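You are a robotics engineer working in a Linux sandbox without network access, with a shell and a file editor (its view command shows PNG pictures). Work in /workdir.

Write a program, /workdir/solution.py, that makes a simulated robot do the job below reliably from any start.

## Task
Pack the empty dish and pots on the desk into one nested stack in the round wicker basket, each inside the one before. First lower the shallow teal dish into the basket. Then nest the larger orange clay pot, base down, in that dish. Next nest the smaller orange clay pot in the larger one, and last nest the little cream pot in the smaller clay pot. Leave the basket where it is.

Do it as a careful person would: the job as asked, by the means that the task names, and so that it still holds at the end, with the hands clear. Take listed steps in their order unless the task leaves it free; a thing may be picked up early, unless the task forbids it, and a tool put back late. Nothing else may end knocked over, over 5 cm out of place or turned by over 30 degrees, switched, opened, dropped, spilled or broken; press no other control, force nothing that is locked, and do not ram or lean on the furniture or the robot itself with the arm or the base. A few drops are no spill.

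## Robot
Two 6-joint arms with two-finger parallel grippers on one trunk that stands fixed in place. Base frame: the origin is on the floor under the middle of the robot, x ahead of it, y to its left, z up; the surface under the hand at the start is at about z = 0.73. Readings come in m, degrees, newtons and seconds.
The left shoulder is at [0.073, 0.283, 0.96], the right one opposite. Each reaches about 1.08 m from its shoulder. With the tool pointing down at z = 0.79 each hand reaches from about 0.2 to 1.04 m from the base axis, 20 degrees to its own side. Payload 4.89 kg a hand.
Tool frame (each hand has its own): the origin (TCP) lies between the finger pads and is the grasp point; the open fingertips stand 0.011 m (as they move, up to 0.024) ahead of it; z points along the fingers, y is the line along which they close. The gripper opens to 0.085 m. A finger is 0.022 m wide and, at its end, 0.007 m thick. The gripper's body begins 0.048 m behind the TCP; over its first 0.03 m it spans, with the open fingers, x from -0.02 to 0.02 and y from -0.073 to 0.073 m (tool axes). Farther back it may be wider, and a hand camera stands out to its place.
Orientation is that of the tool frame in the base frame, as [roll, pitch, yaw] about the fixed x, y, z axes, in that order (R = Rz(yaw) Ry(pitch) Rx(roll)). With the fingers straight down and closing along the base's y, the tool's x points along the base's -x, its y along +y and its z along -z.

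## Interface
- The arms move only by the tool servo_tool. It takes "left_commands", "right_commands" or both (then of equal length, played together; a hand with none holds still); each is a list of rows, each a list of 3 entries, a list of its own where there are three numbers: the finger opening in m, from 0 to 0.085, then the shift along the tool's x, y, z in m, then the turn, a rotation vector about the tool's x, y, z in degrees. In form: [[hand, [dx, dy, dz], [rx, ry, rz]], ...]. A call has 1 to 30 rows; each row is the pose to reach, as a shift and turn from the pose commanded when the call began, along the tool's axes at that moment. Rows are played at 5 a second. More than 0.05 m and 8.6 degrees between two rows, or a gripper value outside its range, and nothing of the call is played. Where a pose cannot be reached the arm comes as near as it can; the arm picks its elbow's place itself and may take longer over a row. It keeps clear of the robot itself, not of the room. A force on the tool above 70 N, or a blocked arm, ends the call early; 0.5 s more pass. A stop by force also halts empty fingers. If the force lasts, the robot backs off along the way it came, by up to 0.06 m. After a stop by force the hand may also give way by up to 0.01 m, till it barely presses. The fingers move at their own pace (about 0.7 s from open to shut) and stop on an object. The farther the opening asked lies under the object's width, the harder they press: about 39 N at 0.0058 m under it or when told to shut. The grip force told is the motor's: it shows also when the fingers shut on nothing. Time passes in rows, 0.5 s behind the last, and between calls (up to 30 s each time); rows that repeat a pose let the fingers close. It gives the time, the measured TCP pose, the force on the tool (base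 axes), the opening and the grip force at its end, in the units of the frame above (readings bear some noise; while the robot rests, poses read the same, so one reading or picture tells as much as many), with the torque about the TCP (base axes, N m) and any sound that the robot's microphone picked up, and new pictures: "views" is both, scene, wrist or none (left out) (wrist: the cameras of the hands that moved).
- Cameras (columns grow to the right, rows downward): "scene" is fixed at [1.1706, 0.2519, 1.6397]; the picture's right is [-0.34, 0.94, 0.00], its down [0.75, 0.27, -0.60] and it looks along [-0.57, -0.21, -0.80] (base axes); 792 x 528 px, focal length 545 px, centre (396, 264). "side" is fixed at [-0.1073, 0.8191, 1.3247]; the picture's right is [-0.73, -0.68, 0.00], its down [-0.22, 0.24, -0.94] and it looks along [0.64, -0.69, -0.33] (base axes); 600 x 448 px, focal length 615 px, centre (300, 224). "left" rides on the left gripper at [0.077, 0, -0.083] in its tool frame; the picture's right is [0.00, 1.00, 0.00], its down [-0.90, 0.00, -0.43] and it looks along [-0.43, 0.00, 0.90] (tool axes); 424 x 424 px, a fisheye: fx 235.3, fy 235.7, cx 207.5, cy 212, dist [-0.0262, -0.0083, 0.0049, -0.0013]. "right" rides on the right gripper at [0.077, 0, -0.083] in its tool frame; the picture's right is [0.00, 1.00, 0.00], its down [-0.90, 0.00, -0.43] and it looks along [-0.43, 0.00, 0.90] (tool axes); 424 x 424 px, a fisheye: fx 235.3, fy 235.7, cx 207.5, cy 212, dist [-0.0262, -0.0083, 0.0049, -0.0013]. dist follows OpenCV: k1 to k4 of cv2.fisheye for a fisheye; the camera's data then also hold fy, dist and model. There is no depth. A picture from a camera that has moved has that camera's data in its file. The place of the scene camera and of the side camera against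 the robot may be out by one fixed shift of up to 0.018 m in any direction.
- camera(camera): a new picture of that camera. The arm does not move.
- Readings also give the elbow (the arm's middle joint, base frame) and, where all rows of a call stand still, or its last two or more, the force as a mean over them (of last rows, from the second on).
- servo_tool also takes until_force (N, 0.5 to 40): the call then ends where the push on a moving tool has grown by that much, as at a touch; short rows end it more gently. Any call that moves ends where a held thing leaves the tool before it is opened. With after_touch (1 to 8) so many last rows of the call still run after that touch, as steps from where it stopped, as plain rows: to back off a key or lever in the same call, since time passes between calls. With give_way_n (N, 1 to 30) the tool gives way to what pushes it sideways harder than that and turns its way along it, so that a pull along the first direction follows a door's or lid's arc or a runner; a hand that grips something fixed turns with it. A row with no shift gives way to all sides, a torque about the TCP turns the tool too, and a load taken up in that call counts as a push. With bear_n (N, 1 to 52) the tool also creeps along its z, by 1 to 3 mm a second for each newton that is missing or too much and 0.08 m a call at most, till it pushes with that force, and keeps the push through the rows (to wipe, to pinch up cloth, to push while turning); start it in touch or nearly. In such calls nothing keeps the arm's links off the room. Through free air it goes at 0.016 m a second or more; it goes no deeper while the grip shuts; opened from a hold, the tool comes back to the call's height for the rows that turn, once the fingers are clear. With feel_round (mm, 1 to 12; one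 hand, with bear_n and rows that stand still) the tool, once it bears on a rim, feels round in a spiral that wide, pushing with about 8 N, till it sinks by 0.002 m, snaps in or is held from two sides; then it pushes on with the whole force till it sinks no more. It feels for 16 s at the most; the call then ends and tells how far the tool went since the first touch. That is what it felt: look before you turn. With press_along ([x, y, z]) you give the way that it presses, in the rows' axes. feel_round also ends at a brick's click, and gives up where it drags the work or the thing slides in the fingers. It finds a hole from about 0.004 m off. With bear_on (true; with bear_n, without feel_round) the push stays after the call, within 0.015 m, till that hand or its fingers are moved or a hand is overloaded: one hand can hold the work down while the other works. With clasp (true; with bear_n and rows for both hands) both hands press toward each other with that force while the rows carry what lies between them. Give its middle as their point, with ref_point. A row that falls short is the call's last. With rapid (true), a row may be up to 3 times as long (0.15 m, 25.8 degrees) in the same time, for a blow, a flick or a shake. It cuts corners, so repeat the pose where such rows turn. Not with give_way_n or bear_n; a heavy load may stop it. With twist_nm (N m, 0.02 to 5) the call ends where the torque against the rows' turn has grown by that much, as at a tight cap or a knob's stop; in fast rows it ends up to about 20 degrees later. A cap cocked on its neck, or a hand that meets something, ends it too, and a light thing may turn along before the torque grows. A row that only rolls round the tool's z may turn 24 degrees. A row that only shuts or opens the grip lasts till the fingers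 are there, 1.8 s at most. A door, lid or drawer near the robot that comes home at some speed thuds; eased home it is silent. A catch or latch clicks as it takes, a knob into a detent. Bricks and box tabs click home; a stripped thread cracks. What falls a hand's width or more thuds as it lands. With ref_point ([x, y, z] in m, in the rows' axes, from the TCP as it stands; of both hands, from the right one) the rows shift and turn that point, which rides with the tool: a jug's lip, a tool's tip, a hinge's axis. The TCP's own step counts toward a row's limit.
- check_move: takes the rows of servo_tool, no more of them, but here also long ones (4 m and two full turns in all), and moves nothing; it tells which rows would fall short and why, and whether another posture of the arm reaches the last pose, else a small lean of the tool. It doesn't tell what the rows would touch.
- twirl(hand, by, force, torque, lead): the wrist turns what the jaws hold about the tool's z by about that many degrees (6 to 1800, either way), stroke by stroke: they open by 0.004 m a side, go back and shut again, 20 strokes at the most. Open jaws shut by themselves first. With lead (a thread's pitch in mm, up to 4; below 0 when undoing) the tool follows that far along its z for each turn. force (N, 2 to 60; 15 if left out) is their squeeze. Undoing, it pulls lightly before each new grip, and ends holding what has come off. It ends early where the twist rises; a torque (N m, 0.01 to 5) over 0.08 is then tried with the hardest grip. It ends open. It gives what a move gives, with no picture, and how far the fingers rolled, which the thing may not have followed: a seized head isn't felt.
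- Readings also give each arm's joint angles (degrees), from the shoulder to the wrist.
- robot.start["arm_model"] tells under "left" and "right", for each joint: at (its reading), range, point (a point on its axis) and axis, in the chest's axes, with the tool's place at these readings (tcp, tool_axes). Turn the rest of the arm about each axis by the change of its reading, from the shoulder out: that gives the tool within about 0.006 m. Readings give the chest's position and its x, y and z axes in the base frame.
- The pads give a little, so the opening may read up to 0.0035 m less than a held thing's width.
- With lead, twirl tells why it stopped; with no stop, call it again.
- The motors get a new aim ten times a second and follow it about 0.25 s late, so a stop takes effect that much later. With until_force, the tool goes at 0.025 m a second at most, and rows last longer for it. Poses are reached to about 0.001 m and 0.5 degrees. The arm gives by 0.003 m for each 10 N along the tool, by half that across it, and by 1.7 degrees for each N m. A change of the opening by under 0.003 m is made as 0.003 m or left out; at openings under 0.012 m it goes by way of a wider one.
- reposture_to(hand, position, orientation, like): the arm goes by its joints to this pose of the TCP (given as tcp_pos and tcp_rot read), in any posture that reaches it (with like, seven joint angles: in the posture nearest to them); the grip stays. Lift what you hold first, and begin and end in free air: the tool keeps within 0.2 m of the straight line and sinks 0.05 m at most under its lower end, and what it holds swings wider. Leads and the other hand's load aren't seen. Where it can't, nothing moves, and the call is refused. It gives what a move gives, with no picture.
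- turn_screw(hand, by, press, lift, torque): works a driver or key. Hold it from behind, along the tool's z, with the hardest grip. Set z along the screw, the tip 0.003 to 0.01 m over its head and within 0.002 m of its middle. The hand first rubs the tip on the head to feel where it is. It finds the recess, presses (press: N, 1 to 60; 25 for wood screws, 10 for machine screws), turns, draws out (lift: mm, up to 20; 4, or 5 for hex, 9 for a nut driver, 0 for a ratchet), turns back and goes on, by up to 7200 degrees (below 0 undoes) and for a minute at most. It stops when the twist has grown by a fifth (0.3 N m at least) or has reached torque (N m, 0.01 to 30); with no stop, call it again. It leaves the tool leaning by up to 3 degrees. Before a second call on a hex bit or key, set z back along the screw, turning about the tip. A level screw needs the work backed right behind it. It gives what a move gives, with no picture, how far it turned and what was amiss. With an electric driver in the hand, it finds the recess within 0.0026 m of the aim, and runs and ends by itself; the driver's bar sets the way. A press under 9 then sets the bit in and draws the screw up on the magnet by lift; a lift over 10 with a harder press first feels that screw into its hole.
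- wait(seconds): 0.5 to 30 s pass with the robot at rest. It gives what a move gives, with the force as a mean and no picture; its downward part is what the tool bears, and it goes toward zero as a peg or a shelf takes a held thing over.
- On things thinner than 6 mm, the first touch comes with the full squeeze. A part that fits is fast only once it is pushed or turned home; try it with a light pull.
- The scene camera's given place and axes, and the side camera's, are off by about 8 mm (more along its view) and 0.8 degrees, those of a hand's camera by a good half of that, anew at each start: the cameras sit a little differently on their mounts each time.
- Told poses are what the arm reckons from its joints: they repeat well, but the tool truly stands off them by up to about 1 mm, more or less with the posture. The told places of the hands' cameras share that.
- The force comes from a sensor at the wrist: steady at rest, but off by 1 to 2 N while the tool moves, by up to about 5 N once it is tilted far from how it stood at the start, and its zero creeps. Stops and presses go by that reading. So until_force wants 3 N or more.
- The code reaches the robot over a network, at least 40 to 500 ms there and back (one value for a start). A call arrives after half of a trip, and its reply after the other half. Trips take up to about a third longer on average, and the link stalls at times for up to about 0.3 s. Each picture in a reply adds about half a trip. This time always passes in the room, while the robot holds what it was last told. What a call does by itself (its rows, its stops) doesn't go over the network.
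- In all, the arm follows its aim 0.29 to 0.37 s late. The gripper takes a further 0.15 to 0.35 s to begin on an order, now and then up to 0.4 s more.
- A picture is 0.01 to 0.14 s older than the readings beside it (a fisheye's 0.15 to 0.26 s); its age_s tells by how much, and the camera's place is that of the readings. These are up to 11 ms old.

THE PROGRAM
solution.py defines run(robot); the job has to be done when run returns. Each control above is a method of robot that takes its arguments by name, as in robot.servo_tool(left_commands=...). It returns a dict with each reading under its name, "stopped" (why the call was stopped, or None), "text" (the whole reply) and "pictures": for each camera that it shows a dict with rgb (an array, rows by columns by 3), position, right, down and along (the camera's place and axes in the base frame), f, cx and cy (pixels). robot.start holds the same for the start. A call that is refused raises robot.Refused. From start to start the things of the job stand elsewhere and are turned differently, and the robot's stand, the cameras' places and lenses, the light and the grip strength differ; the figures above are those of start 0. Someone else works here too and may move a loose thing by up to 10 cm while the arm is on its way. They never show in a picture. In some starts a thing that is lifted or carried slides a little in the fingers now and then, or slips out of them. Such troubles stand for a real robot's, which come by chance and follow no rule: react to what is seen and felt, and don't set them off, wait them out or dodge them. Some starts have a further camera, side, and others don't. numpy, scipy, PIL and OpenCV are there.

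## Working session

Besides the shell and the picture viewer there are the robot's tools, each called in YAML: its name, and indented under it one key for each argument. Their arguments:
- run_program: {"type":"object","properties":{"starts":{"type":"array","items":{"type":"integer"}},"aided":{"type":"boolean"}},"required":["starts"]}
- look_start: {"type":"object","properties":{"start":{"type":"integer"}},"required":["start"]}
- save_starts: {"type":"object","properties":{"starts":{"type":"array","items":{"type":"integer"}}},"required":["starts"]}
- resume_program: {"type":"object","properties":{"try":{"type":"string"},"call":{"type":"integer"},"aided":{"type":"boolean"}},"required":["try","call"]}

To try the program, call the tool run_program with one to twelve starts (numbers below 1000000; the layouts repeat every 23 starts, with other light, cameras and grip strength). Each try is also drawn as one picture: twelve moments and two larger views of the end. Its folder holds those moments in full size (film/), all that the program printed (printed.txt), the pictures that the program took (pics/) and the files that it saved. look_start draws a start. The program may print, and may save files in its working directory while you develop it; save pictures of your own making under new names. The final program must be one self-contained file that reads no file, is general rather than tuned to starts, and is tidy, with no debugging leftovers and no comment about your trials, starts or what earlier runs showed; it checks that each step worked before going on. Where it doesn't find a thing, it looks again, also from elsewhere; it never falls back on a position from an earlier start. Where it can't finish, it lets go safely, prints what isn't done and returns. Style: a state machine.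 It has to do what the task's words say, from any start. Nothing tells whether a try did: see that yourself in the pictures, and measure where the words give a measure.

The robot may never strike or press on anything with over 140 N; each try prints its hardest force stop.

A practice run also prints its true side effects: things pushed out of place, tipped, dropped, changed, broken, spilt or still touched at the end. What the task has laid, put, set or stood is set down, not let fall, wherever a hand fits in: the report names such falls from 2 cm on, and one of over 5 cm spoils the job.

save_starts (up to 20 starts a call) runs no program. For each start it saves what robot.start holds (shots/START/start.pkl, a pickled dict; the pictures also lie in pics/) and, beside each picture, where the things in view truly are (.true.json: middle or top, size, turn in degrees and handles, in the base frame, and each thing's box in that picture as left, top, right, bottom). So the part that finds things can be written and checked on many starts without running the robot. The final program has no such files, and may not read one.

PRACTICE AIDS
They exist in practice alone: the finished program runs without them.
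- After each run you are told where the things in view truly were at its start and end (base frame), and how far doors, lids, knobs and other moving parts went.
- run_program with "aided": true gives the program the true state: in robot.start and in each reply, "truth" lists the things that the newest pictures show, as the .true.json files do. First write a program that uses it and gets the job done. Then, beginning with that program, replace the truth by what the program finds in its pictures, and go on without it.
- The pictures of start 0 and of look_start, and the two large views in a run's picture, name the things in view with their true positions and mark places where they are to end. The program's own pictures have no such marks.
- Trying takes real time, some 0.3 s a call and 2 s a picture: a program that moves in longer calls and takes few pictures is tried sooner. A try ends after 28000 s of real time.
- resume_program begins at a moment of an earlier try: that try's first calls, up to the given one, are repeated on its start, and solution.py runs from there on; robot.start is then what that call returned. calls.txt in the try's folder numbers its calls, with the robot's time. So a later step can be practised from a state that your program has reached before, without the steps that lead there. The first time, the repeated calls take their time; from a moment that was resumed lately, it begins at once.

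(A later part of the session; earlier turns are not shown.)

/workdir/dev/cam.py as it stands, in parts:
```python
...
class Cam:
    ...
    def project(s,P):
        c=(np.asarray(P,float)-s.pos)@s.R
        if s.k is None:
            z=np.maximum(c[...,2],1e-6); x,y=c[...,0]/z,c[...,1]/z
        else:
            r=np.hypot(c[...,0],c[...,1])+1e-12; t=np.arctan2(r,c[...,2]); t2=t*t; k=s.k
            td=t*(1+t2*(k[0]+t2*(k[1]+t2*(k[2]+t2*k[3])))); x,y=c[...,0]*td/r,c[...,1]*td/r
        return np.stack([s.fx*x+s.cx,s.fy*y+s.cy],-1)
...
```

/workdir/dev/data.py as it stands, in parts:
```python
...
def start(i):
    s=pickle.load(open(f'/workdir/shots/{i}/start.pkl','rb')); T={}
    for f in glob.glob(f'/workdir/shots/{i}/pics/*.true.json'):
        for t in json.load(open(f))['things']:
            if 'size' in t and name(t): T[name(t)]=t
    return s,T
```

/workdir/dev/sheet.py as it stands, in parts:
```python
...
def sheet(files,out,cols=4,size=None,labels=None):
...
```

```bash
cd /workdir && cat dev/src/30_arm.py dev/src/40_plan.py
```

```text
# ---------------------------------------------------------------- the arms

class Arm:
    """One arm: its latest readings, its reach and its moves."""

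    MOST_ROWS = 30

    def __init__(self, robot, side):
        self.robot, self.side = robot, side
        self.outward = 1 if side == "left" else -1
        model = robot.start["arm_model"][side]
        base, shoulder, _, elbow, wrist1, wrist2, flange = np.array(model["point"])
        across, forward, tcp = np.array(model["axis"][1]), np.array(model["axis"][5]), model["tcp"]

        def in_plane(link):
            return np.linalg.norm(link - (link @ across) * across)

        self.shoulder = base + robot.start["chest position"]
        self.upper, self.fore = in_plane(elbow - shoulder), in_plane(wrist1 - elbow)
        self.offset = (base - wrist2) @ across
        self.knuckle = abs((flange - wrist2) @ forward)
        self.hand = abs((tcp - wrist2) @ np.array(model["axis"][6]))
        self.grip = OPEN
        self.read(robot.start)

    def read(self, reply):
        self.reply = reply
        self.pose = shift(*reply[f"{self.side}_tcp_pos"])
        self.pose[:3, :3] = Rotation.from_euler(
            "xyz", reply[f"{self.side}_tcp_rot"], degrees=True).as_matrix()
        self.opening = reply[f"{self.side}_gripper_width"]

    def heading(self, pose):
        """The direction in which the arm points when it reaches for a place."""
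        x, y = pose[:2, 3] - self.shoulder[:2]
        return np.degrees(np.arctan2(y, x) + np.arcsin(self.offset / np.hypot(x, y)))

    def posture(self, poses):
        """For tool poses: the reach to spare, the wrist's roll, and balls that cover
        the wrist and the forearm."""
        x, y, z, tcp = (poses[..., :3, k] for k in range(4))
        centre = tcp - self.hand * z
        dx, dy = centre[..., 0] - self.shoulder[0], centre[..., 1] - self.shoulder[1]
        swing = np.arctan2(dy, dx) + np.arcsin(np.clip(self.offset / np.hypot(dx, dy), -1, 1))
        across = np.stack([-np.sin(swing), np.cos(swing), 0 * swing], -1)
        forward = np.cross(z, across)
        forward /= np.linalg.norm(forward, axis=-1, keepdims=True)
        knuckle = centre - self.knuckle * forward
        wrist = knuckle + self.offset * across
        span = np.linalg.norm(wrist - self.shoulder, axis=-1)
        roll = np.degrees(np.arctan2((y * forward).sum(-1), -(x * forward).sum(-1)))
        forearm = wrist + 0.2 * (self.shoulder + 0.2 * UP - wrist)
        centres = np.stack([centre, knuckle, wrist, forearm], -2)
        balls = np.concatenate([centres, np.full(centres.shape[:-1] + (1,), 0.06)], -1)
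        return self.upper + self.fore - span, roll, balls

    def play(self, poses, grips=None, **options):
        """Run the tool through these poses; True where nothing stopped it."""
        grips = [self.grip] * len(poses) if grips is None else list(grips)
        self.grip = grips[-1]
        for first in range(0, len(poses), self.MOST_ROWS):
            part = inv(self.pose) @ np.array(poses[first:first + self.MOST_ROWS])
            rows = [[float(grip), row[:3, 3].tolist(), turn_of(row).tolist()]
                    for grip, row in zip(grips[first:], part)]
            self.read(self.robot.servo_tool(**{f"{self.side}_commands": rows}, **options))
            if self.reply["stopped"]:
                return False
        return True

    def move(self, *way, step=0.035, **options):
        """Go straight from pose to pose, easing in and out."""
        poses, last = [], self.pose
        for pose in way:
            count = steps(last, pose, step, 6.5)
            shares = np.linspace(0, 1, count + 1) if count < 3 else np.r_[
                0, np.arange(0.35, count), count] / count
            poses += list(blend(last, pose, shares[1:]))
            last = pose
        return self.play(poses + [last], **options)

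    def feel(self, pose, force=3.5):
        """Creep to a pose; True where the hand met something on the way."""
        count = steps(self.pose, pose, 0.005, 3)
        way = blend(self.pose, pose, np.linspace(0, 1, count + 1)[1:])
        return not self.play(way, until_force=force)

    def set_fingers(self, opening):
        self.play([self.pose] * 5, [opening] * 5)


# ---------------------------------------------------------------- planning

@dataclass
class Plan:
    arm: Arm
    grip: np.ndarray   # the tool in the vessel's frame
    side: int
    pick: np.ndarray   # the tool's pose at the grasp
    cost: float


BLOCKED = 100.0   # a cost from here on cannot be carried out
ROLLS = np.arange(-100, 101, 10)
DISH_TIP = 28     # the dish goes in far edge first, which leaves room for the outer finger


def strain(arm, poses, opening, room, ignore=(), load=None):
    """A cost for each row of poses: it grows as reach and clearance run out."""
    spare, roll, balls = arm.posture(poses)
    own = hand_balls(opening) if load is None else np.vstack([hand_balls(opening), load])
    centres = np.concatenate([carry(poses, own[:, :3]), balls[..., :3]], -2)
    radii = np.r_[own[:, 3], balls[..., 3].reshape(-1, balls.shape[-2])[0]]
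    gap = (room.distance(centres, ignore) - radii).min(-1).min(-1)
    spare = spare.min(-1)
    cost = 4 * np.maximum(0, 1 - spare / 0.04) ** 2 + 5 * np.maximum(0, 1 - gap / 0.035) ** 2
    return cost + BLOCKED * ((spare < 0.006) | (gap < 0) | (np.abs(roll).max(-1) > 150))


def best_turn(arm, place, grip, lifts, opening, room, ignore):
    """The cheapest tool pose for this grip, turned about the vertical through a place."""
    spot = shift(*place[:3, 3])
    poses = np.array([spot @ turn(z=arm.heading(place) + roll) @ inv(spot) @ place @ grip
                      for roll in ROLLS])
    stack = np.stack([shift(z=lift) @ poses for lift in lifts], 1)
    costs = strain(arm, stack, opening, room, ignore) + (ROLLS / 150) ** 2
    return poses[costs.argmin()], costs.min()


def seat_grip(vessel, grip, side, nested):
    """The tool's pose in the frame of the vessel's seat as it is let go."""
    if vessel is DISH and nested:
        return shift(y=side * 0.004, z=0.013) @ turn(x=-side * DISH_TIP) @ grip
    return grip


def choose_plan(arms, vessel, room, seat, entry, nested):
    """The arm and grip that best take a vessel from where it is to a seat."""
    place = room.places[vessel]
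    plans = []
    for arm, side, lean in product(arms, (1, -1) if vessel.wall else (1,), (0, 10, 18, 26)):
        grip = grasp(vessel, side, lean)
        pick, take = best_turn(arm, place, grip, (0, 0.04, 0.09), vessel.approach, room, [vessel])
        _, put = best_turn(arm, seat, seat_grip(vessel, grip, side, nested), (0, entry),
                           vessel.loosened, room, NEST[:NEST.index(vessel) + 1])
        plans.append(Plan(arm, grip, side, pick, take + put + (lean / 20) ** 2))
    return min(plans, key=lambda plan: plan.cost)


def route(arm, goal, room, floor=0.0, ignore=(), load=None):
    """The cheapest of several ways from where the tool is to a goal."""
    start, options = arm.pose, []
    for rise, back in product((0, 0.03, 0.06, 0.10, 0.16), (0, 0.08, 0.18)):
        z = floor + rise
        first, last = (at_height(pose, max(pose[2, 3], z)) for pose in (start, goal))
        middle = shift(x=-back) @ blend(first, last, [0.5])[0]
        way = [first, middle, last, goal]
        poses = np.concatenate([blend(a, b, np.linspace(0, 1, 9)) for a, b in zip(way, way[1:3])])
        cost = strain(arm, poses[None], arm.grip, room, ignore, load)[0] + 6 * rise + 4 * back
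        options.append((cost, way))
    return min(options, key=lambda option: option[0])[1]
```

```bash
cd /workdir && cat dev/aided1.py dev/cam.py dev/data.py dev/sheet.py; nproc; free -g
```

```text
NAMES={'sorting dish':DISH,'wicker pot':BASKET,'brush pot':CREAM}
def truth(r):
    out={}
    for t in r['truth']:
        if 'size' not in t: continue
        n=NAMES.get(t['name'])
        if t['name']=='clay flower pot': n=LARGE if max(t['size'])>0.11 else SMALL
        if n: out[n]=t
    return out
class Room:
    def __init__(s): s.places={}
    def distance(s,P,ignore):
        d=np.linalg.norm(np.maximum(np.maximum(np.array([0.835,0.23,0])-P,P-np.array([1.3,0.9,0.94])),0),axis=-1) if s.box is None else np.linalg.norm(np.maximum(np.maximum(s.box-P,P-np.array([1.3,0.9,0.94])),0),axis=-1)
        for v,p in s.places.items():
            if v in ignore: continue
            d=np.minimum(d,np.hypot(np.maximum(np.linalg.norm(P[...,:2]-p[:2,3],axis=-1)-v.radius,0),np.maximum(P[...,2]-p[2,3],0)))
        return d
def run(robot):
    np.set_printoptions(suppress=True,precision=4)
    arms=[Arm(robot,s) for s in ('left','right')]; room=Room(); room.box=None; TT={}
    def note(r,tag,*vs,a=None):
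        T=truth(r); TT.update(T)
        for v,t in T.items(): room.places[v]=shift(*t['centre'])@shift(z=v.height/2)
        for t in r['truth']:
            if t['name']=='printer scan key': room.box=np.array([t['centre'][0]-0.03,t['centre'][1]-0.06,0])
        print('%6.1f'%r['clock'],tag,' | '.join('%s %s t%s'%(v.name[:7],TT[v]['centre'],TT[v]['tilt']) for v in vs),('tcp %s w %s fz %s %s'%(a.pose[:3,3],a.opening,r[a.side+'_contact_force'][2],(r['stopped'] or '')[:90])) if a else '')
    note(robot.start,'start',*NEST)
    def park(a): 
        a.grip=OPEN; a.move(*route(a,shift(0.5,0.36*a.outward,1.08)@DOWN,room,0.93))
    for a in arms: park(a)
    last=None
    for k,v in enumerate(NEST[1:]):
      host=NEST[k]
      for attempt in range(3):
        def seat(): return raised(room.places[host],v.seat)
        def entry():
            top=max(room.places[u][2,3] for u in NEST[:k+1])
            return top+0.015+(0.048-0.013 if v is DISH else v.height)-seat()[2,3]
        for it in range(4):
            plan=choose_plan(arms,v,room,seat(),entry(),True); a=plan.arm; was=room.places[v]
            print(v.name,a.side,'cost',round(plan.cost,2),'side',plan.side,'tilt',round(tilt(plan.pick@DOWN)),'roll',a.posture(plan.pick)[1].round())
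            if last is not None and last is not a: park(last)
            last=a; a.grip=v.approach
            a.move(*route(a,raised(plan.pick,0.08),room,0.90),views='wrist'); note(a.reply,'hover',v,a=a)
            if apart(was,room.places[v])>0.002: continue
            a.move(plan.pick@shift(z=-0.035),views='wrist'); note(a.reply,'near',v,a=a)
            if apart(was,room.places[v])<=0.002: break
            a.move(raised(a.pose,0.05))
        if TT[v]['tilt']>20: print('TOPPLED'); return
        a.feel(plan.pick); a.set_fingers(0); note(a.reply,'grip',v,a=a)
        ok=a.move(raised(a.pose,0.025),step=0.01,views='wrist'); note(a.reply,'lift',v,a=a)
        if ok:
            grip=plan.grip.copy(); grip[:3,3]=inv(plan.pick@inv(plan.grip))[:3,:3]@(a.pose[:3,3]-room.places[v][:3,3])
            put,c=best_turn(a,seat(),seat_grip(v,grip,plan.side,True),(0,entry()),v.loosened,room,NEST[:k+2])
            z=put[2,3]+entry(); was=room.places[host]
            ok=a.move(*route(a,raised(put,entry()),room,max(z,0.85+v.height),[v]),step=0.03,views='wrist'); note(a.reply,'above',v,host,a=a)
        if not ok:
            a.set_fingers(v.approach); a.move(raised(a.pose,0.03),views='both'); note(a.reply,'LOST',v,a=a); continue
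        d=room.places[host][:3,3]-was[:3,3]; put=shift(d[0],d[1],0)@put
        if np.hypot(d[0],d[1])>0.002: a.move(raised(put,entry()))
        hit=a.feel(raised(put,-0.004 if v is not LARGE else -0.01)); note(a.reply,'down %.4f'%(a.pose[2,3]-put[2,3]),v,host,a=a); robot.camera(camera=a.side)
        a.set_fingers(v.loosened); note(a.reply,'open',v,host,a=a)
        a.move(raised(a.pose,0.025),step=0.006); a.move(raised(a.pose,0.045),views='wrist'); note(a.reply,'clear',v,host,BASKET,a=a)
        break
    park(last); note(robot.camera(camera='scene'),'end',*NEST)
import numpy as np, cv2, json
class Cam:
    def __init__(s,d):
        s.rgb=d['rgb']; s.pos=np.array(d['position'],float)
        A=np.array([d['right'],d['down'],d['along']],float).T
        u,_,vt=np.linalg.svd(A); s.R=u@vt
        s.fx=d['f']; s.fy=d.get('fy',d['f']); s.cx=d['cx']; s.cy=d['cy']; s.k=d.get('dist') if d.get('model')=='fisheye' else None
    def project(s,P):
        c=(np.asarray(P,float)-s.pos)@s.R
        if s.k is None:
            z=np.maximum(c[...,2],1e-6); x,y=c[...,0]/z,c[...,1]/z
        else:
            r=np.hypot(c[...,0],c[...,1])+1e-12; t=np.arctan2(r,c[...,2]); t2=t*t; k=s.k
            td=t*(1+t2*(k[0]+t2*(k[1]+t2*(k[2]+t2*k[3])))); x,y=c[...,0]*td/r,c[...,1]*td/r
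        return np.stack([s.fx*x+s.cx,s.fy*y+s.cy],-1)
def load(path):
    d=json.load(open(path+'.json')); d['rgb']=cv2.imread(path+'.png')[...,::-1].copy(); return d
def ortho(cam,c,z,half,res):
    g=np.arange(-half,half+1e-9,res); X,Y=np.meshgrid(g,g,indexing='ij')
    uv=cam.project(np.stack([X+c[0],Y+c[1],np.full_like(X,z)],-1)).astype(np.float32)
    return cv2.remap(cam.rgb,uv[...,0],uv[...,1],cv2.INTER_CUBIC)
import pickle,json,glob,numpy as np
def name(t):
    n={'sorting dish':'dish','wicker pot':'basket','brush pot':'cream'}.get(t['name'])
    if t['name']=='clay flower pot': n='large' if max(t['size'])>0.11 else 'small'
    return n
def start(i):
    s=pickle.load(open(f'/workdir/shots/{i}/start.pkl','rb')); T={}
    for f in glob.glob(f'/workdir/shots/{i}/pics/*.true.json'):
        for t in json.load(open(f))['things']:
            if 'size' in t and name(t): T[name(t)]=t
    return s,T
import sys,cv2,numpy as np,os
def sheet(files,out,cols=4,size=None,labels=None):
    ims=[]
    for k,f in enumerate(files):
        im=cv2.imread(f) if isinstance(f,str) else f.copy()
        if size: im=cv2.resize(im,size,interpolation=cv2.INTER_AREA if size[0]<im.shape[1] else cv2.INTER_CUBIC)
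        lab=labels[k] if labels else (os.path.basename(f)[:-4] if isinstance(f,str) else '')
        cv2.putText(im,lab,(3,14),0,0.5,(0,255,255),1); ims.append(im)
    H=max(i.shape[0] for i in ims); W=max(i.shape[1] for i in ims)
    ims=[cv2.copyMakeBorder(i,0,H-i.shape[0],0,W-i.shape[1],0) for i in ims]
    while len(ims)%cols: ims.append(np.zeros_like(ims[0]))
    cv2.imwrite(out,np.vstack([np.hstack(ims[r:r+cols]) for r in range(0,len(ims),cols)]),[cv2.IMWRITE_JPEG_QUALITY,90])
if __name__=='__main__':
    sheet(sys.argv[3:],sys.argv[1],int(sys.argv[2]))
2
               total        used        free      shared  buff/cache   available
Mem:               3           0           3           0           0           3
Swap:              0           0           0
```

```bash
cd /workdir && ls runs/008_start1/pics | head -80 | tr '\n' ' '; cat runs/008_start1/printed.txt; cat runs/008_start1/calls.txt | head -40; python3 - <<'E'
import sys; sys.path.insert(0,'dev')
from sheet import sheet
import glob
f=sorted(glob.glob('runs/008_start1/pics/*.png'))
f=[x for x in f if 'left' in x or 'right' in x]
sheet(f[:20],'dev/out/a.jpg',5,(380,380))
print(len(f))
E
```

```text
000_left.json 000_left.png 000_right.json 000_right.png 000_scene.json 000_scene.png 000_side.json 000_side.png 004_left.json 004_left.png 005_left.json 005_left.png 009_left.json 009_left.png 011_left.json 011_left.png 014_left.json 014_left.png 018_left.json 018_left.png 021_right.json 021_right.png 022_right.json 022_right.png 026_right.json 026_right.png 028_right.json 028_right.png 031_right.json 031_right.png 034_right.json 034_right.png 036_right.json 036_right.png 037_right.json 037_right.png 041_right.json 041_right.png 043_right.json 043_right.png 046_right.json 046_right.png 049_right.json 049_right.png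 051_right.json 051_right.png 052_right.json 052_right.png 056_right.json 056_right.png 058_right.json 058_right.png 061_right.json 061_right.png 064_right.json 064_right.png 067_scene.json 067_scene.png    0.0 start wicker  [0.903, -0.078, 0.766] t0 | teal di [0.789, 0.41, 0.748] t0 | larger  [0.66, -0.18, 0.781] t0 | smaller [0.713, 0.175, 0.771] t0 | cream p [0.629, 0.062, 0.765] t0 
teal dish left cost 1.32 side 1 tilt 35 roll 6.0
  10.1 hover teal di [0.789, 0.41, 0.748] t0 tcp [0.7838 0.3534 0.8525] w 0.0259 fz -1.4 
  11.4 near teal di [0.789, 0.41, 0.748] t0 tcp [0.7732 0.337  0.8009] w 0.0259 fz -1.1 
  15.9 grip teal di [0.789, 0.41, 0.749] t1 tcp [0.7839 0.3536 0.7725] w 0.0056 fz -1.6 
  17.6 lift teal di [0.789, 0.41, 0.774] t1 tcp [0.7839 0.3537 0.7977] w 0.0056 fz -3.7 
  23.4 above teal di [0.899, -0.081, 0.849] t27 | wicker  [0.903, -0.078, 0.766] t0 tcp [ 0.8621 -0.0939  0.896 ] w 0.0056 fz -1.7 
  27.8 down -0.0020 teal di [0.899, -0.08, 0.767] t27 | wicker  [0.903, -0.078, 0.766] t0 tcp [ 0.8621 -0.0934  0.814 ] w 0.0056 fz -1.1 stopped in row 17 (left hand): the force on the tool changed by as much as was asked; the 
  30.0 open teal di [0.898, -0.081, 0.765] t22 | wicker  [0.901, -0.079, 0.766] t0 tcp [ 0.862  -0.0935  0.8141] w 0.0141 fz -0.2 
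  33.4 clear teal di [0.9, -0.079, 0.753] t0 | wicker  [0.899, -0.08, 0.766] t0 | wicker  [0.899, -0.08, 0.766] t0 tcp [ 0.8628 -0.0934  0.8838] w 0.0141 fz -0.3 
larger clay pot right cost 0.02 side 1 tilt 12 roll -10.0
  43.2 hover larger  [0.66, -0.18, 0.781] t0 tcp [ 0.6698 -0.2359  0.9086] w 0.0363 fz 0.4 
  44.5 near larger  [0.66, -0.18, 0.781] t0 tcp [ 0.6711 -0.2428  0.8633] w 0.0363 fz 0.3 
  49.0 grip larger  [0.667, -0.182, 0.781] t0 tcp [ 0.6694 -0.2363  0.8303] w 0.0104 fz 1.7 
  50.9 lift larger  [0.667, -0.187, 0.799] t8 tcp [ 0.6697 -0.2362  0.8545] w 0.0096 fz -2.8 
  55.5 above larger  [0.9, -0.079, 0.87] t7 | teal di [0.9, -0.079, 0.753] t0 tcp [ 0.8882 -0.1277  0.9251] w 0.0096 fz -2.6 
  59.4 down -0.0013 larger  [0.901, -0.077, 0.801] t6 | teal di [0.899, -0.08, 0.753] t0 tcp [ 0.8896 -0.1272  0.8547] w 0.0092 fz -0.9 stopped in row 16 (right hand): the force on the tool changed by as much as was asked; the
  61.6 open larger  [0.901, -0.077, 0.801] t6 | teal di [0.899, -0.08, 0.753] t0 tcp [ 0.8896 -0.1272  0.8548] w 0.0281 fz 0.9 
  65.1 clear larger  [0.901, -0.077, 0.801] t6 | teal di [0.899, -0.08, 0.753] t0 | wicker  [0.899, -0.08, 0.766] t0 tcp [ 0.8894 -0.1271  0.9251] w 0.0281 fz -0.6 
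smaller clay pot right cost 0.25 side 1 tilt 10 roll -3.0
  68.9 hover smaller [0.713, 0.175, 0.771] t0 tcp [0.7362 0.1365 0.9036] w 0.0248 fz -0.2 
  70.3 near smaller [0.713, 0.175, 0.771] t0 tcp [0.7299 0.1325 0.8588] w 0.0248 fz 0.2 
  74.8 grip smaller [0.714, 0.173, 0.771] t0 tcp [0.7353 0.1352 0.8243] w 0.0096 fz 2.5 
  76.5 lift smaller [0.714, 0.172, 0.794] t2 tcp [0.7351 0.1356 0.8486] w 0.0092 fz -2.8 
  81.5 above smaller [0.902, -0.081, 0.903] t8 | larger  [0.901, -0.077, 0.801] t6 tcp [ 0.901  -0.1194  0.9626] w 0.0081 fz -2.5 
  85.8 down 0.0245 smaller [0.901, -0.08, 0.823] t7 | larger  [0.901, -0.078, 0.801] t6 tcp [ 0.9007 -0.1188  0.8826] w 0.0081 fz -1.5 stopped in row 19 (right hand): the force on the tool changed by as much as was asked; the
  88.0 open smaller [0.901, -0.077, 0.797] t8 | larger  [0.902, -0.077, 0.801] t8 tcp [ 0.9007 -0.1187  0.8826] w 0.0163 fz -0.1 
  91.4 clear smaller [0.901, -0.077, 0.797] t8 | larger  [0.902, -0.077, 0.801] t8 | wicker  [0.899, -0.08, 0.766] t0 tcp [ 0.9008 -0.1188  0.953 ] w 0.0163 fz -0.4 
cream pot right cost 0.32 side 1 tilt 10 roll -0.0
  96.0 hover cream p [0.629, 0.062, 0.765] t0 tcp [0.6275 0.0619 0.8861] w 0.0781 fz 0.2 
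  97.4 near cream p [0.629, 0.062, 0.765] t0 tcp [0.6222 0.058  0.84  ] w 0.0781 fz 0.2 
 101.9 grip cream p [0.629, 0.062, 0.765] t0 tcp [0.627  0.0606 0.8059] w 0.0511 fz 0.0 
 103.6 lift cream p [0.629, 0.062, 0.79] t0 tcp [0.6266 0.0604 0.8312] w 0.0511 fz -3.6 
 108.5 above cream p [0.901, -0.076, 0.902] t0 | smaller [0.901, -0.077, 0.797] t8 tcp [ 0.8991 -0.0774  0.9428] w 0.0511 fz -3.1 
 113.1 down 0.0178 cream p [0.901, -0.077, 0.816] t0 | smaller [0.901, -0.077, 0.797] t8 tcp [ 0.8986 -0.0783  0.857 ] w 0.0511 fz -0.8 stopped in row 20 (right hand): the force on the tool changed by as much as was asked; the
 115.1 open cream p [0.901, -0.078, 0.798] t7 | smaller [0.901, -0.078, 0.797] t7 tcp [ 0.8988 -0.078   0.8569] w 0.0596 fz 0.4 
 118.6 clear cream p [0.901, -0.078, 0.798] t7 | smaller [0.901, -0.078, 0.797] t7 | wicker  [0.899, -0.08, 0.766] t0 tcp [ 0.8984 -0.0787  0.9274] w 0.0599 fz -0.8 
Traceback (most recent call last):
  File "solution.py", line 382, in run
    park(last); note(robot.camera(camera='scene'),'end',*NEST)
                ~~~~^^^^^^^^^^^^^^^^^^^^^^^^^^^^^^^^^^^^^^^^^^
  File "solution.py", line 343, in note
    print('%6.1f'%r['clock'],tag,' | '.join('%s %s t%s'%(v.name[:7],TT[v]['centre'],TT[v]['tilt']) for v in vs),('tcp %s w %s fz %s %s'%(a.pose[:3,3],a.opening,r[a.side+'_contact_force'][2],(r['stopped'] or '')[:90])) if a else '')
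                  ~^^^^^^^^^
KeyError: 'clock'
1 2.2 s servo_tool
2 5.1 s servo_tool
3 10.1 s servo_tool
4 11.4 s servo_tool
5 13.6 s servo_tool
6 15.9 s servo_tool
7 17.6 s servo_tool
8 23.4 s servo_tool
9 27.8 s servo_tool
10 27.8 s camera
11 30.0 s servo_tool
12 32.1 s servo_tool
13 33.4 s servo_tool
14 39.0 s servo_tool
15 43.2 s servo_tool
16 44.5 s servo_tool
17 46.7 s servo_tool
18 49.0 s servo_tool
19 50.9 s servo_tool
20 55.5 s servo_tool
21 59.4 s servo_tool
22 59.5 s camera
23 61.6 s servo_tool
24 63.8 s servo_tool
25 65.1 s servo_tool
26 68.9 s servo_tool
27 70.3 s servo_tool
28 72.7 s servo_tool
29 74.8 s servo_tool
30 76.5 s servo_tool
31 81.5 s servo_tool
32 85.8 s servo_tool
33 85.8 s camera
34 88.0 s servo_tool
35 90.1 s servo_tool
36 91.4 s servo_tool
37 96.0 s servo_tool
38 97.4 s servo_tool
39 99.5 s servo_tool
40 101.9 s servo_tool
26
```

View /workdir/dev/out/a.jpg

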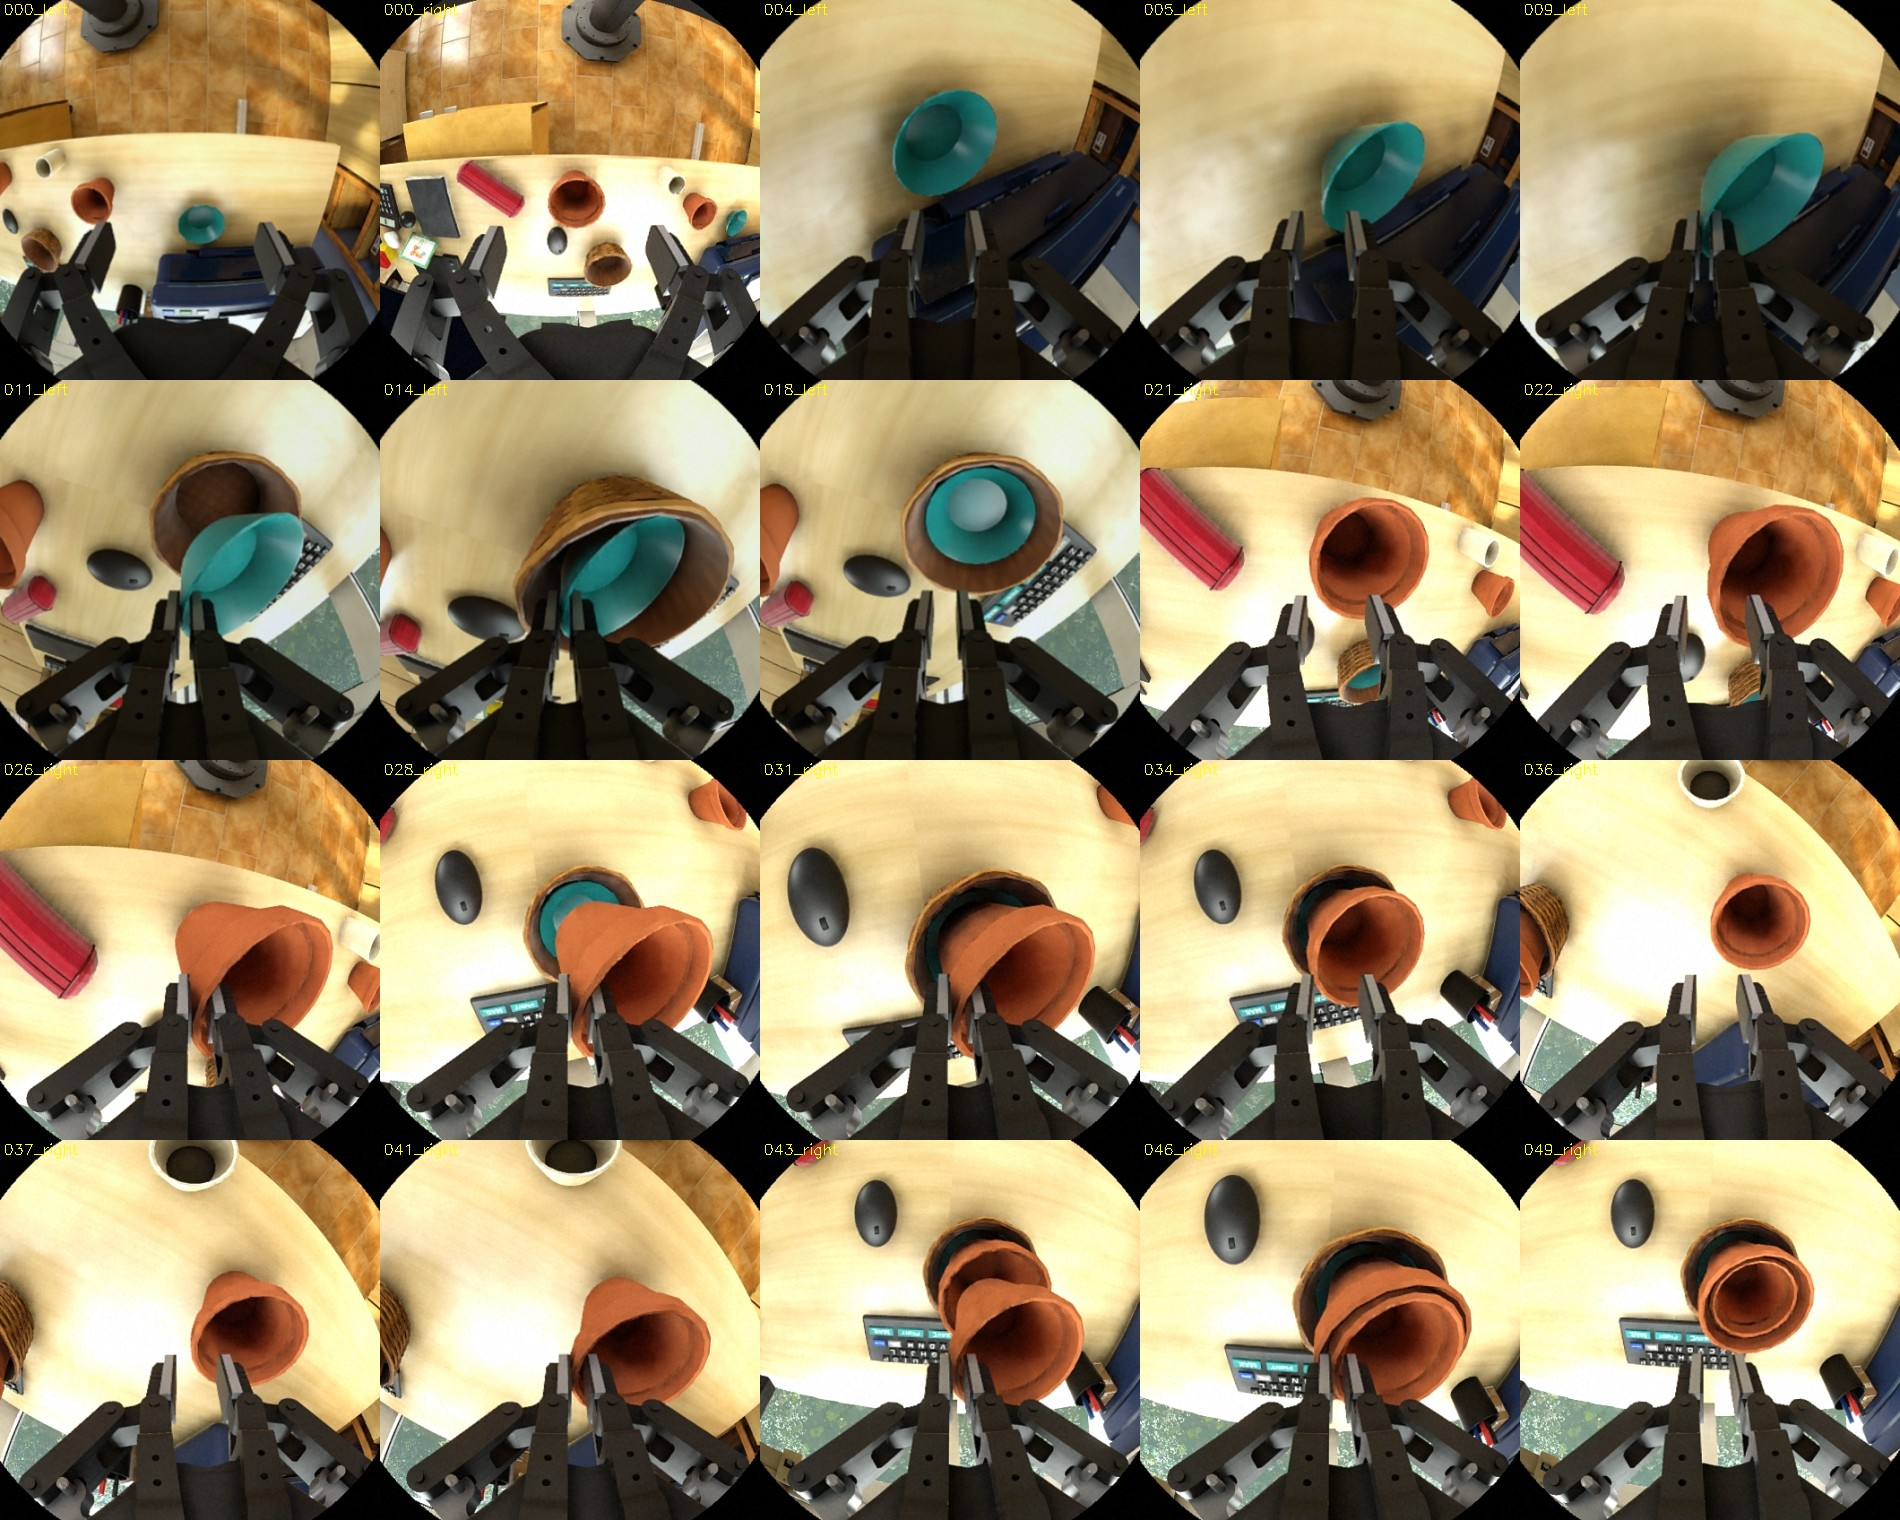

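```bash
cd /workdir && python3 - <<'E'
import sys; sys.path.insert(0,'dev')
from sheet import sheet
import glob
f=[]
for s in (1,4,22):
    g=sorted(glob.glob(f'runs/008_start{s}/pics/*.png'))
    g=[x for x in g if 'left' in x or 'right' in x]
    f+=g[-6:]
sheet(f,'dev/out/a.jpg',6,(330,330))
f=[]
for s in range(2,14):
    f+=[f'shots/{s}/pics/000_left.png',f'shots/{s}/pics/000_right.png']
sheet(f,'dev/out/b.jpg',6,(330,330),labels=[x.split('/')[1] for x in f])
E
ls shots/2/pics
```

```text
000_left.json
000_left.png
000_left.true.json
000_right.json
000_right.png
000_right.true.json
000_scene.json
000_scene.png
000_scene.true.json
000_side.json
000_side.png
000_side.true.json
```

View /workdir/dev/out/a.jpg

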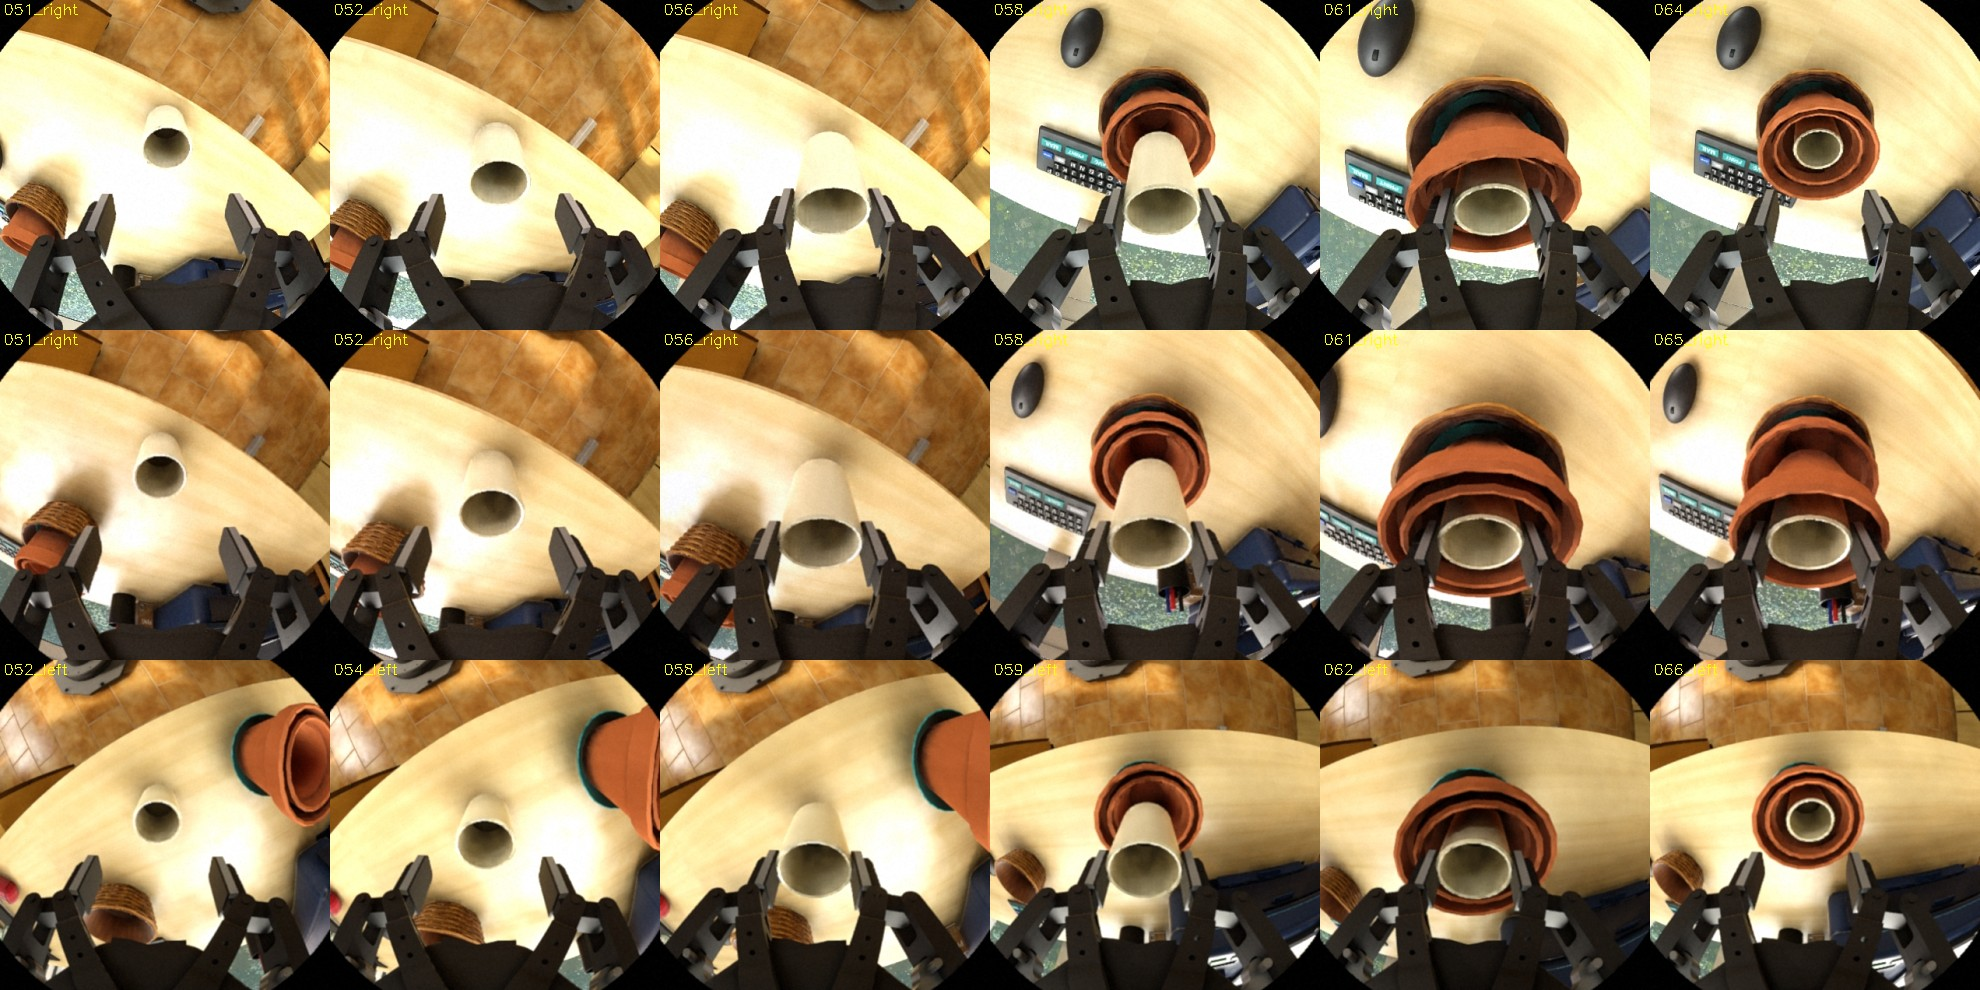

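View /workdir/dev/out/b.jpg

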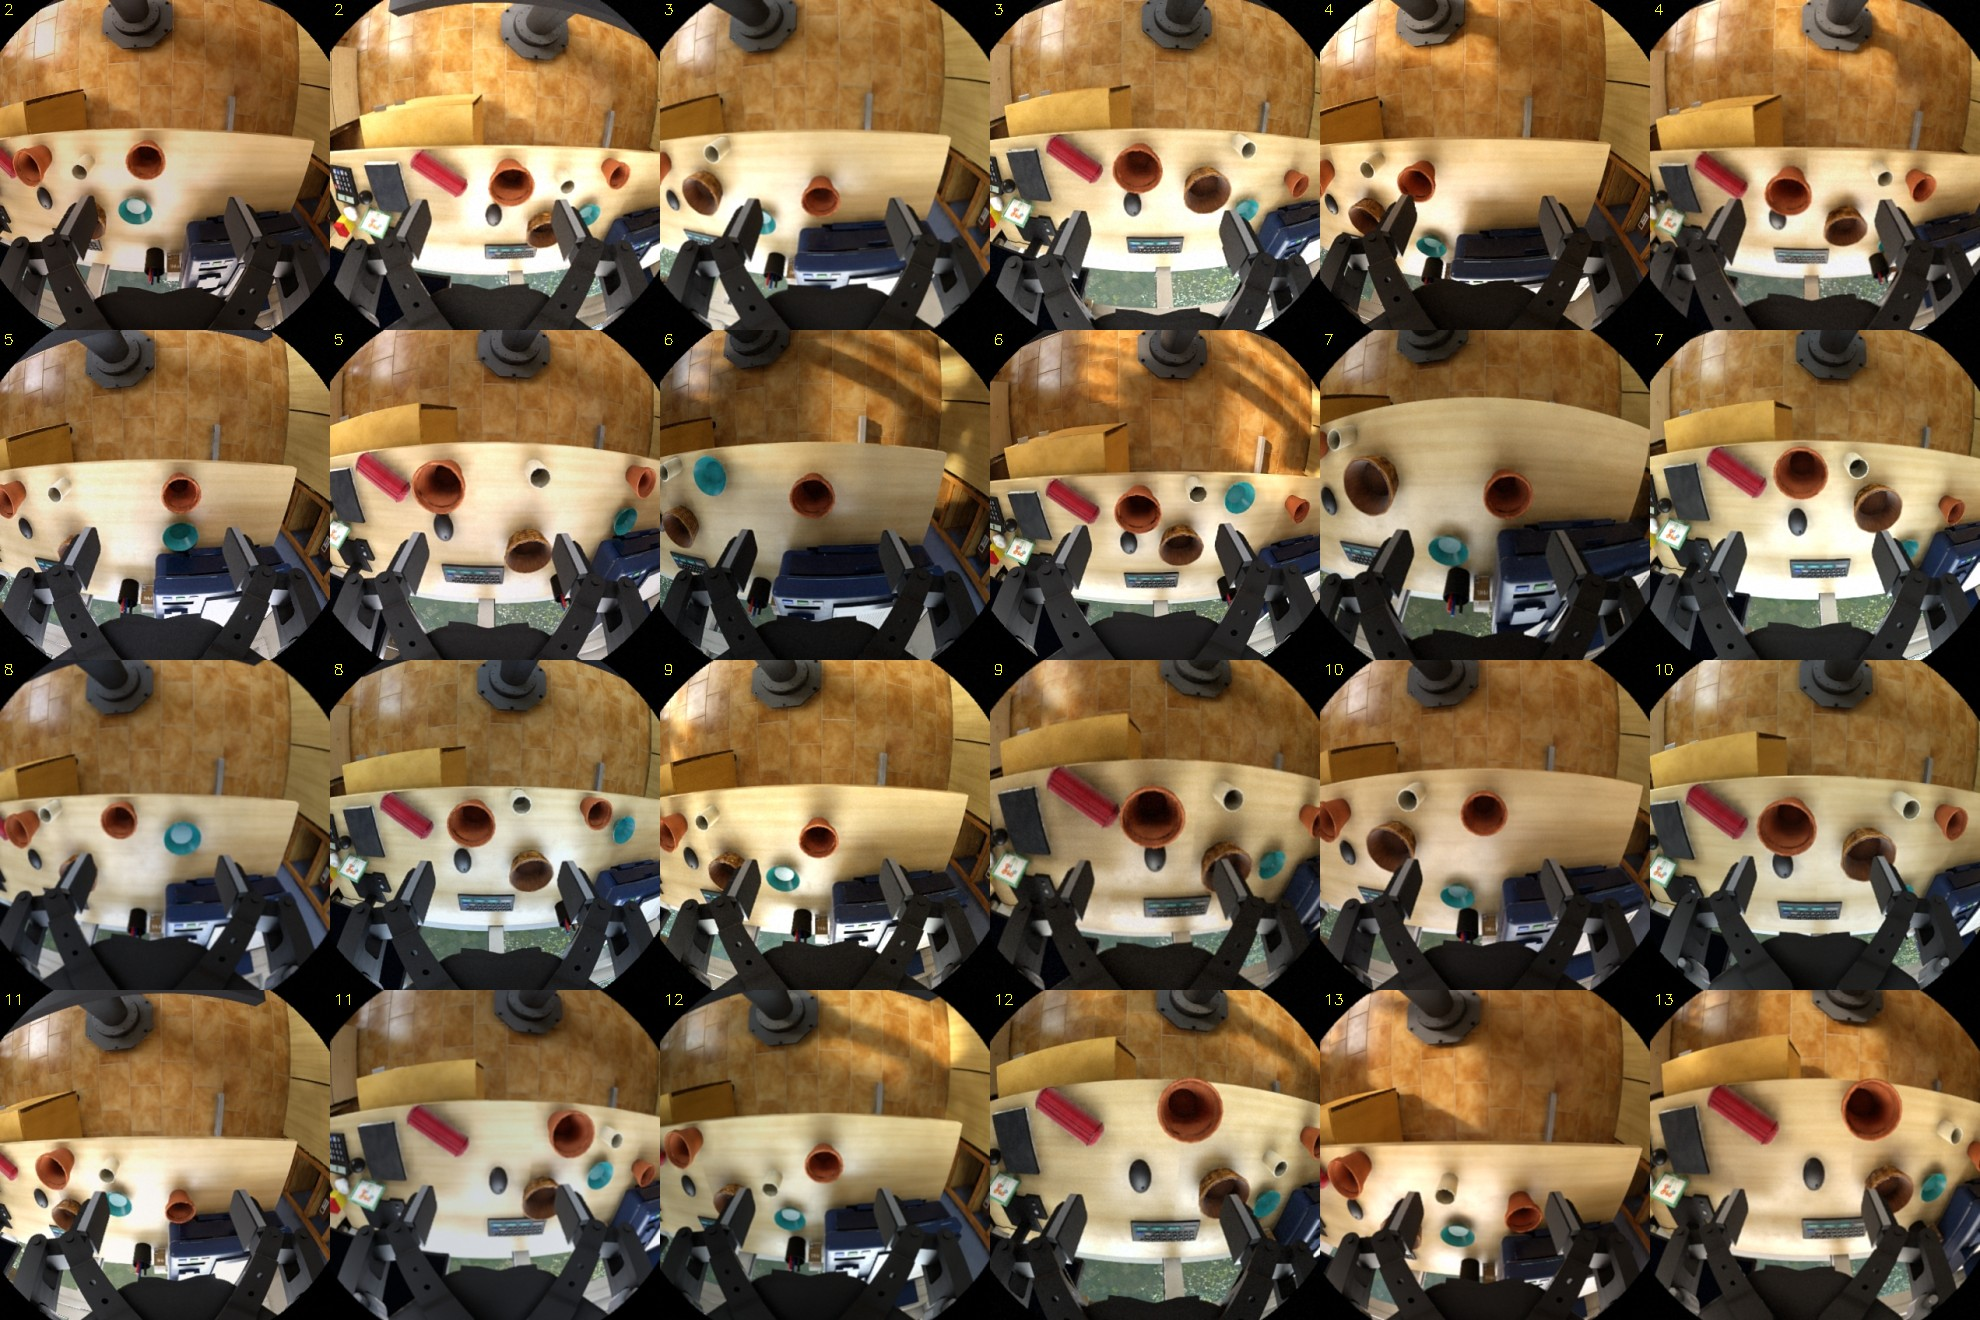

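```bash
cd /workdir && cat > dev/t5.py <<'E'
import sys; sys.path.insert(0,'dev')
import numpy as np, cv2
from data import start; from cam import Cam
R={'dish':(0.055,0.036),'basket':(0.069,0.071),'large':(0.06,0.103),'small':(0.048,0.082),'cream':(0.0255,0.07)}
rng=np.random.default_rng(0); S={k:[] for k in list(R)+['desk']}
for i in range(40):
    s,T=start(i)
    for cn in ('left','right'):
        c=Cam(s['pictures'][cn])
        for k,(r,h) in R.items():
            if k not in T: continue
            p=np.array(T[k]['centre']); q=c.project([p[0],p[1],0.73+h])
            if not(40<q[0]<384 and 100<q[1]<245): continue
            t=rng.uniform(0,6.28,150); rr=np.sqrt(rng.uniform(0,1,150))*(r-0.009)
            uv=c.project(np.c_[p[0]+rr*np.cos(t),p[1]+rr*np.sin(t),np.full(150,0.73+h)]).round().astype(int).clip(0,423)
            S[k].append(c.rgb[uv[:,1],uv[:,0]])
            uv=c.project(np.c_[p[0]+(r+0.02)*np.cos(t),p[1]+(r+0.02)*np.sin(t),np.full(150,0.73+h)]).round().astype(int).clip(0,423)
            if k=='cream': S['desk'].append(c.rgb[uv[:,1],uv[:,0]])
col={'dish':(200,200,0),'basket':(0,200,0),'large':(0,0,255),'small':(0,100,255),'cream':(255,0,255),'desk':(255,255,255)}
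im=np.zeros((700,2100,3),np.uint8)
for k in S:
    P=np.concatenate(S[k]).astype(float); P=P[rng.permutation(len(P))[:5000]]
    a=np.log((P[:,0]+8)/(P[:,1]+8)); b=np.log((P[:,2]+8)/(P[:,1]+8))
    for x,y in zip(P[:,0]*2.7,699-P[:,1]*2.7): im[int(y),int(x)]=col[k]
    for x,y in zip(700+(a+1)*280,350-b*300): im[int(np.clip(y,0,699)),int(np.clip(x,700,1399))]=col[k]
    for x,y in zip(1400+(a+1)*280,699-P[:,1]*2.7): im[int(np.clip(y,0,699)),int(np.clip(x,1400,2099))]=col[k]
for v in np.arange(-1,1.5,0.25):
    for o in (700,1400): cv2.putText(im,'%.2f'%v,(int(o+(v+1)*280)-12,12),0,0.4,(255,255,255)); cv2.line(im,(int(o+(v+1)*280),15),(int(o+(v+1)*280),25),(255,255,255))
for v in np.arange(-1,1.1,0.25): cv2.putText(im,'%.2f'%v,(700,int(350-v*300)),0,0.4,(255,255,255))
for v in range(0,256,50): cv2.putText(im,str(v),(int(v*2.7),695),0,0.4,(255,255,255)); cv2.putText(im,str(v),(0,int(699-v*2.7)),0,0.4,(255,255,255))
cv2.imwrite('dev/out/a.png',cv2.dilate(im,np.ones((2,2))))
E
python3 dev/t5.py
```

```text
(no output)
```

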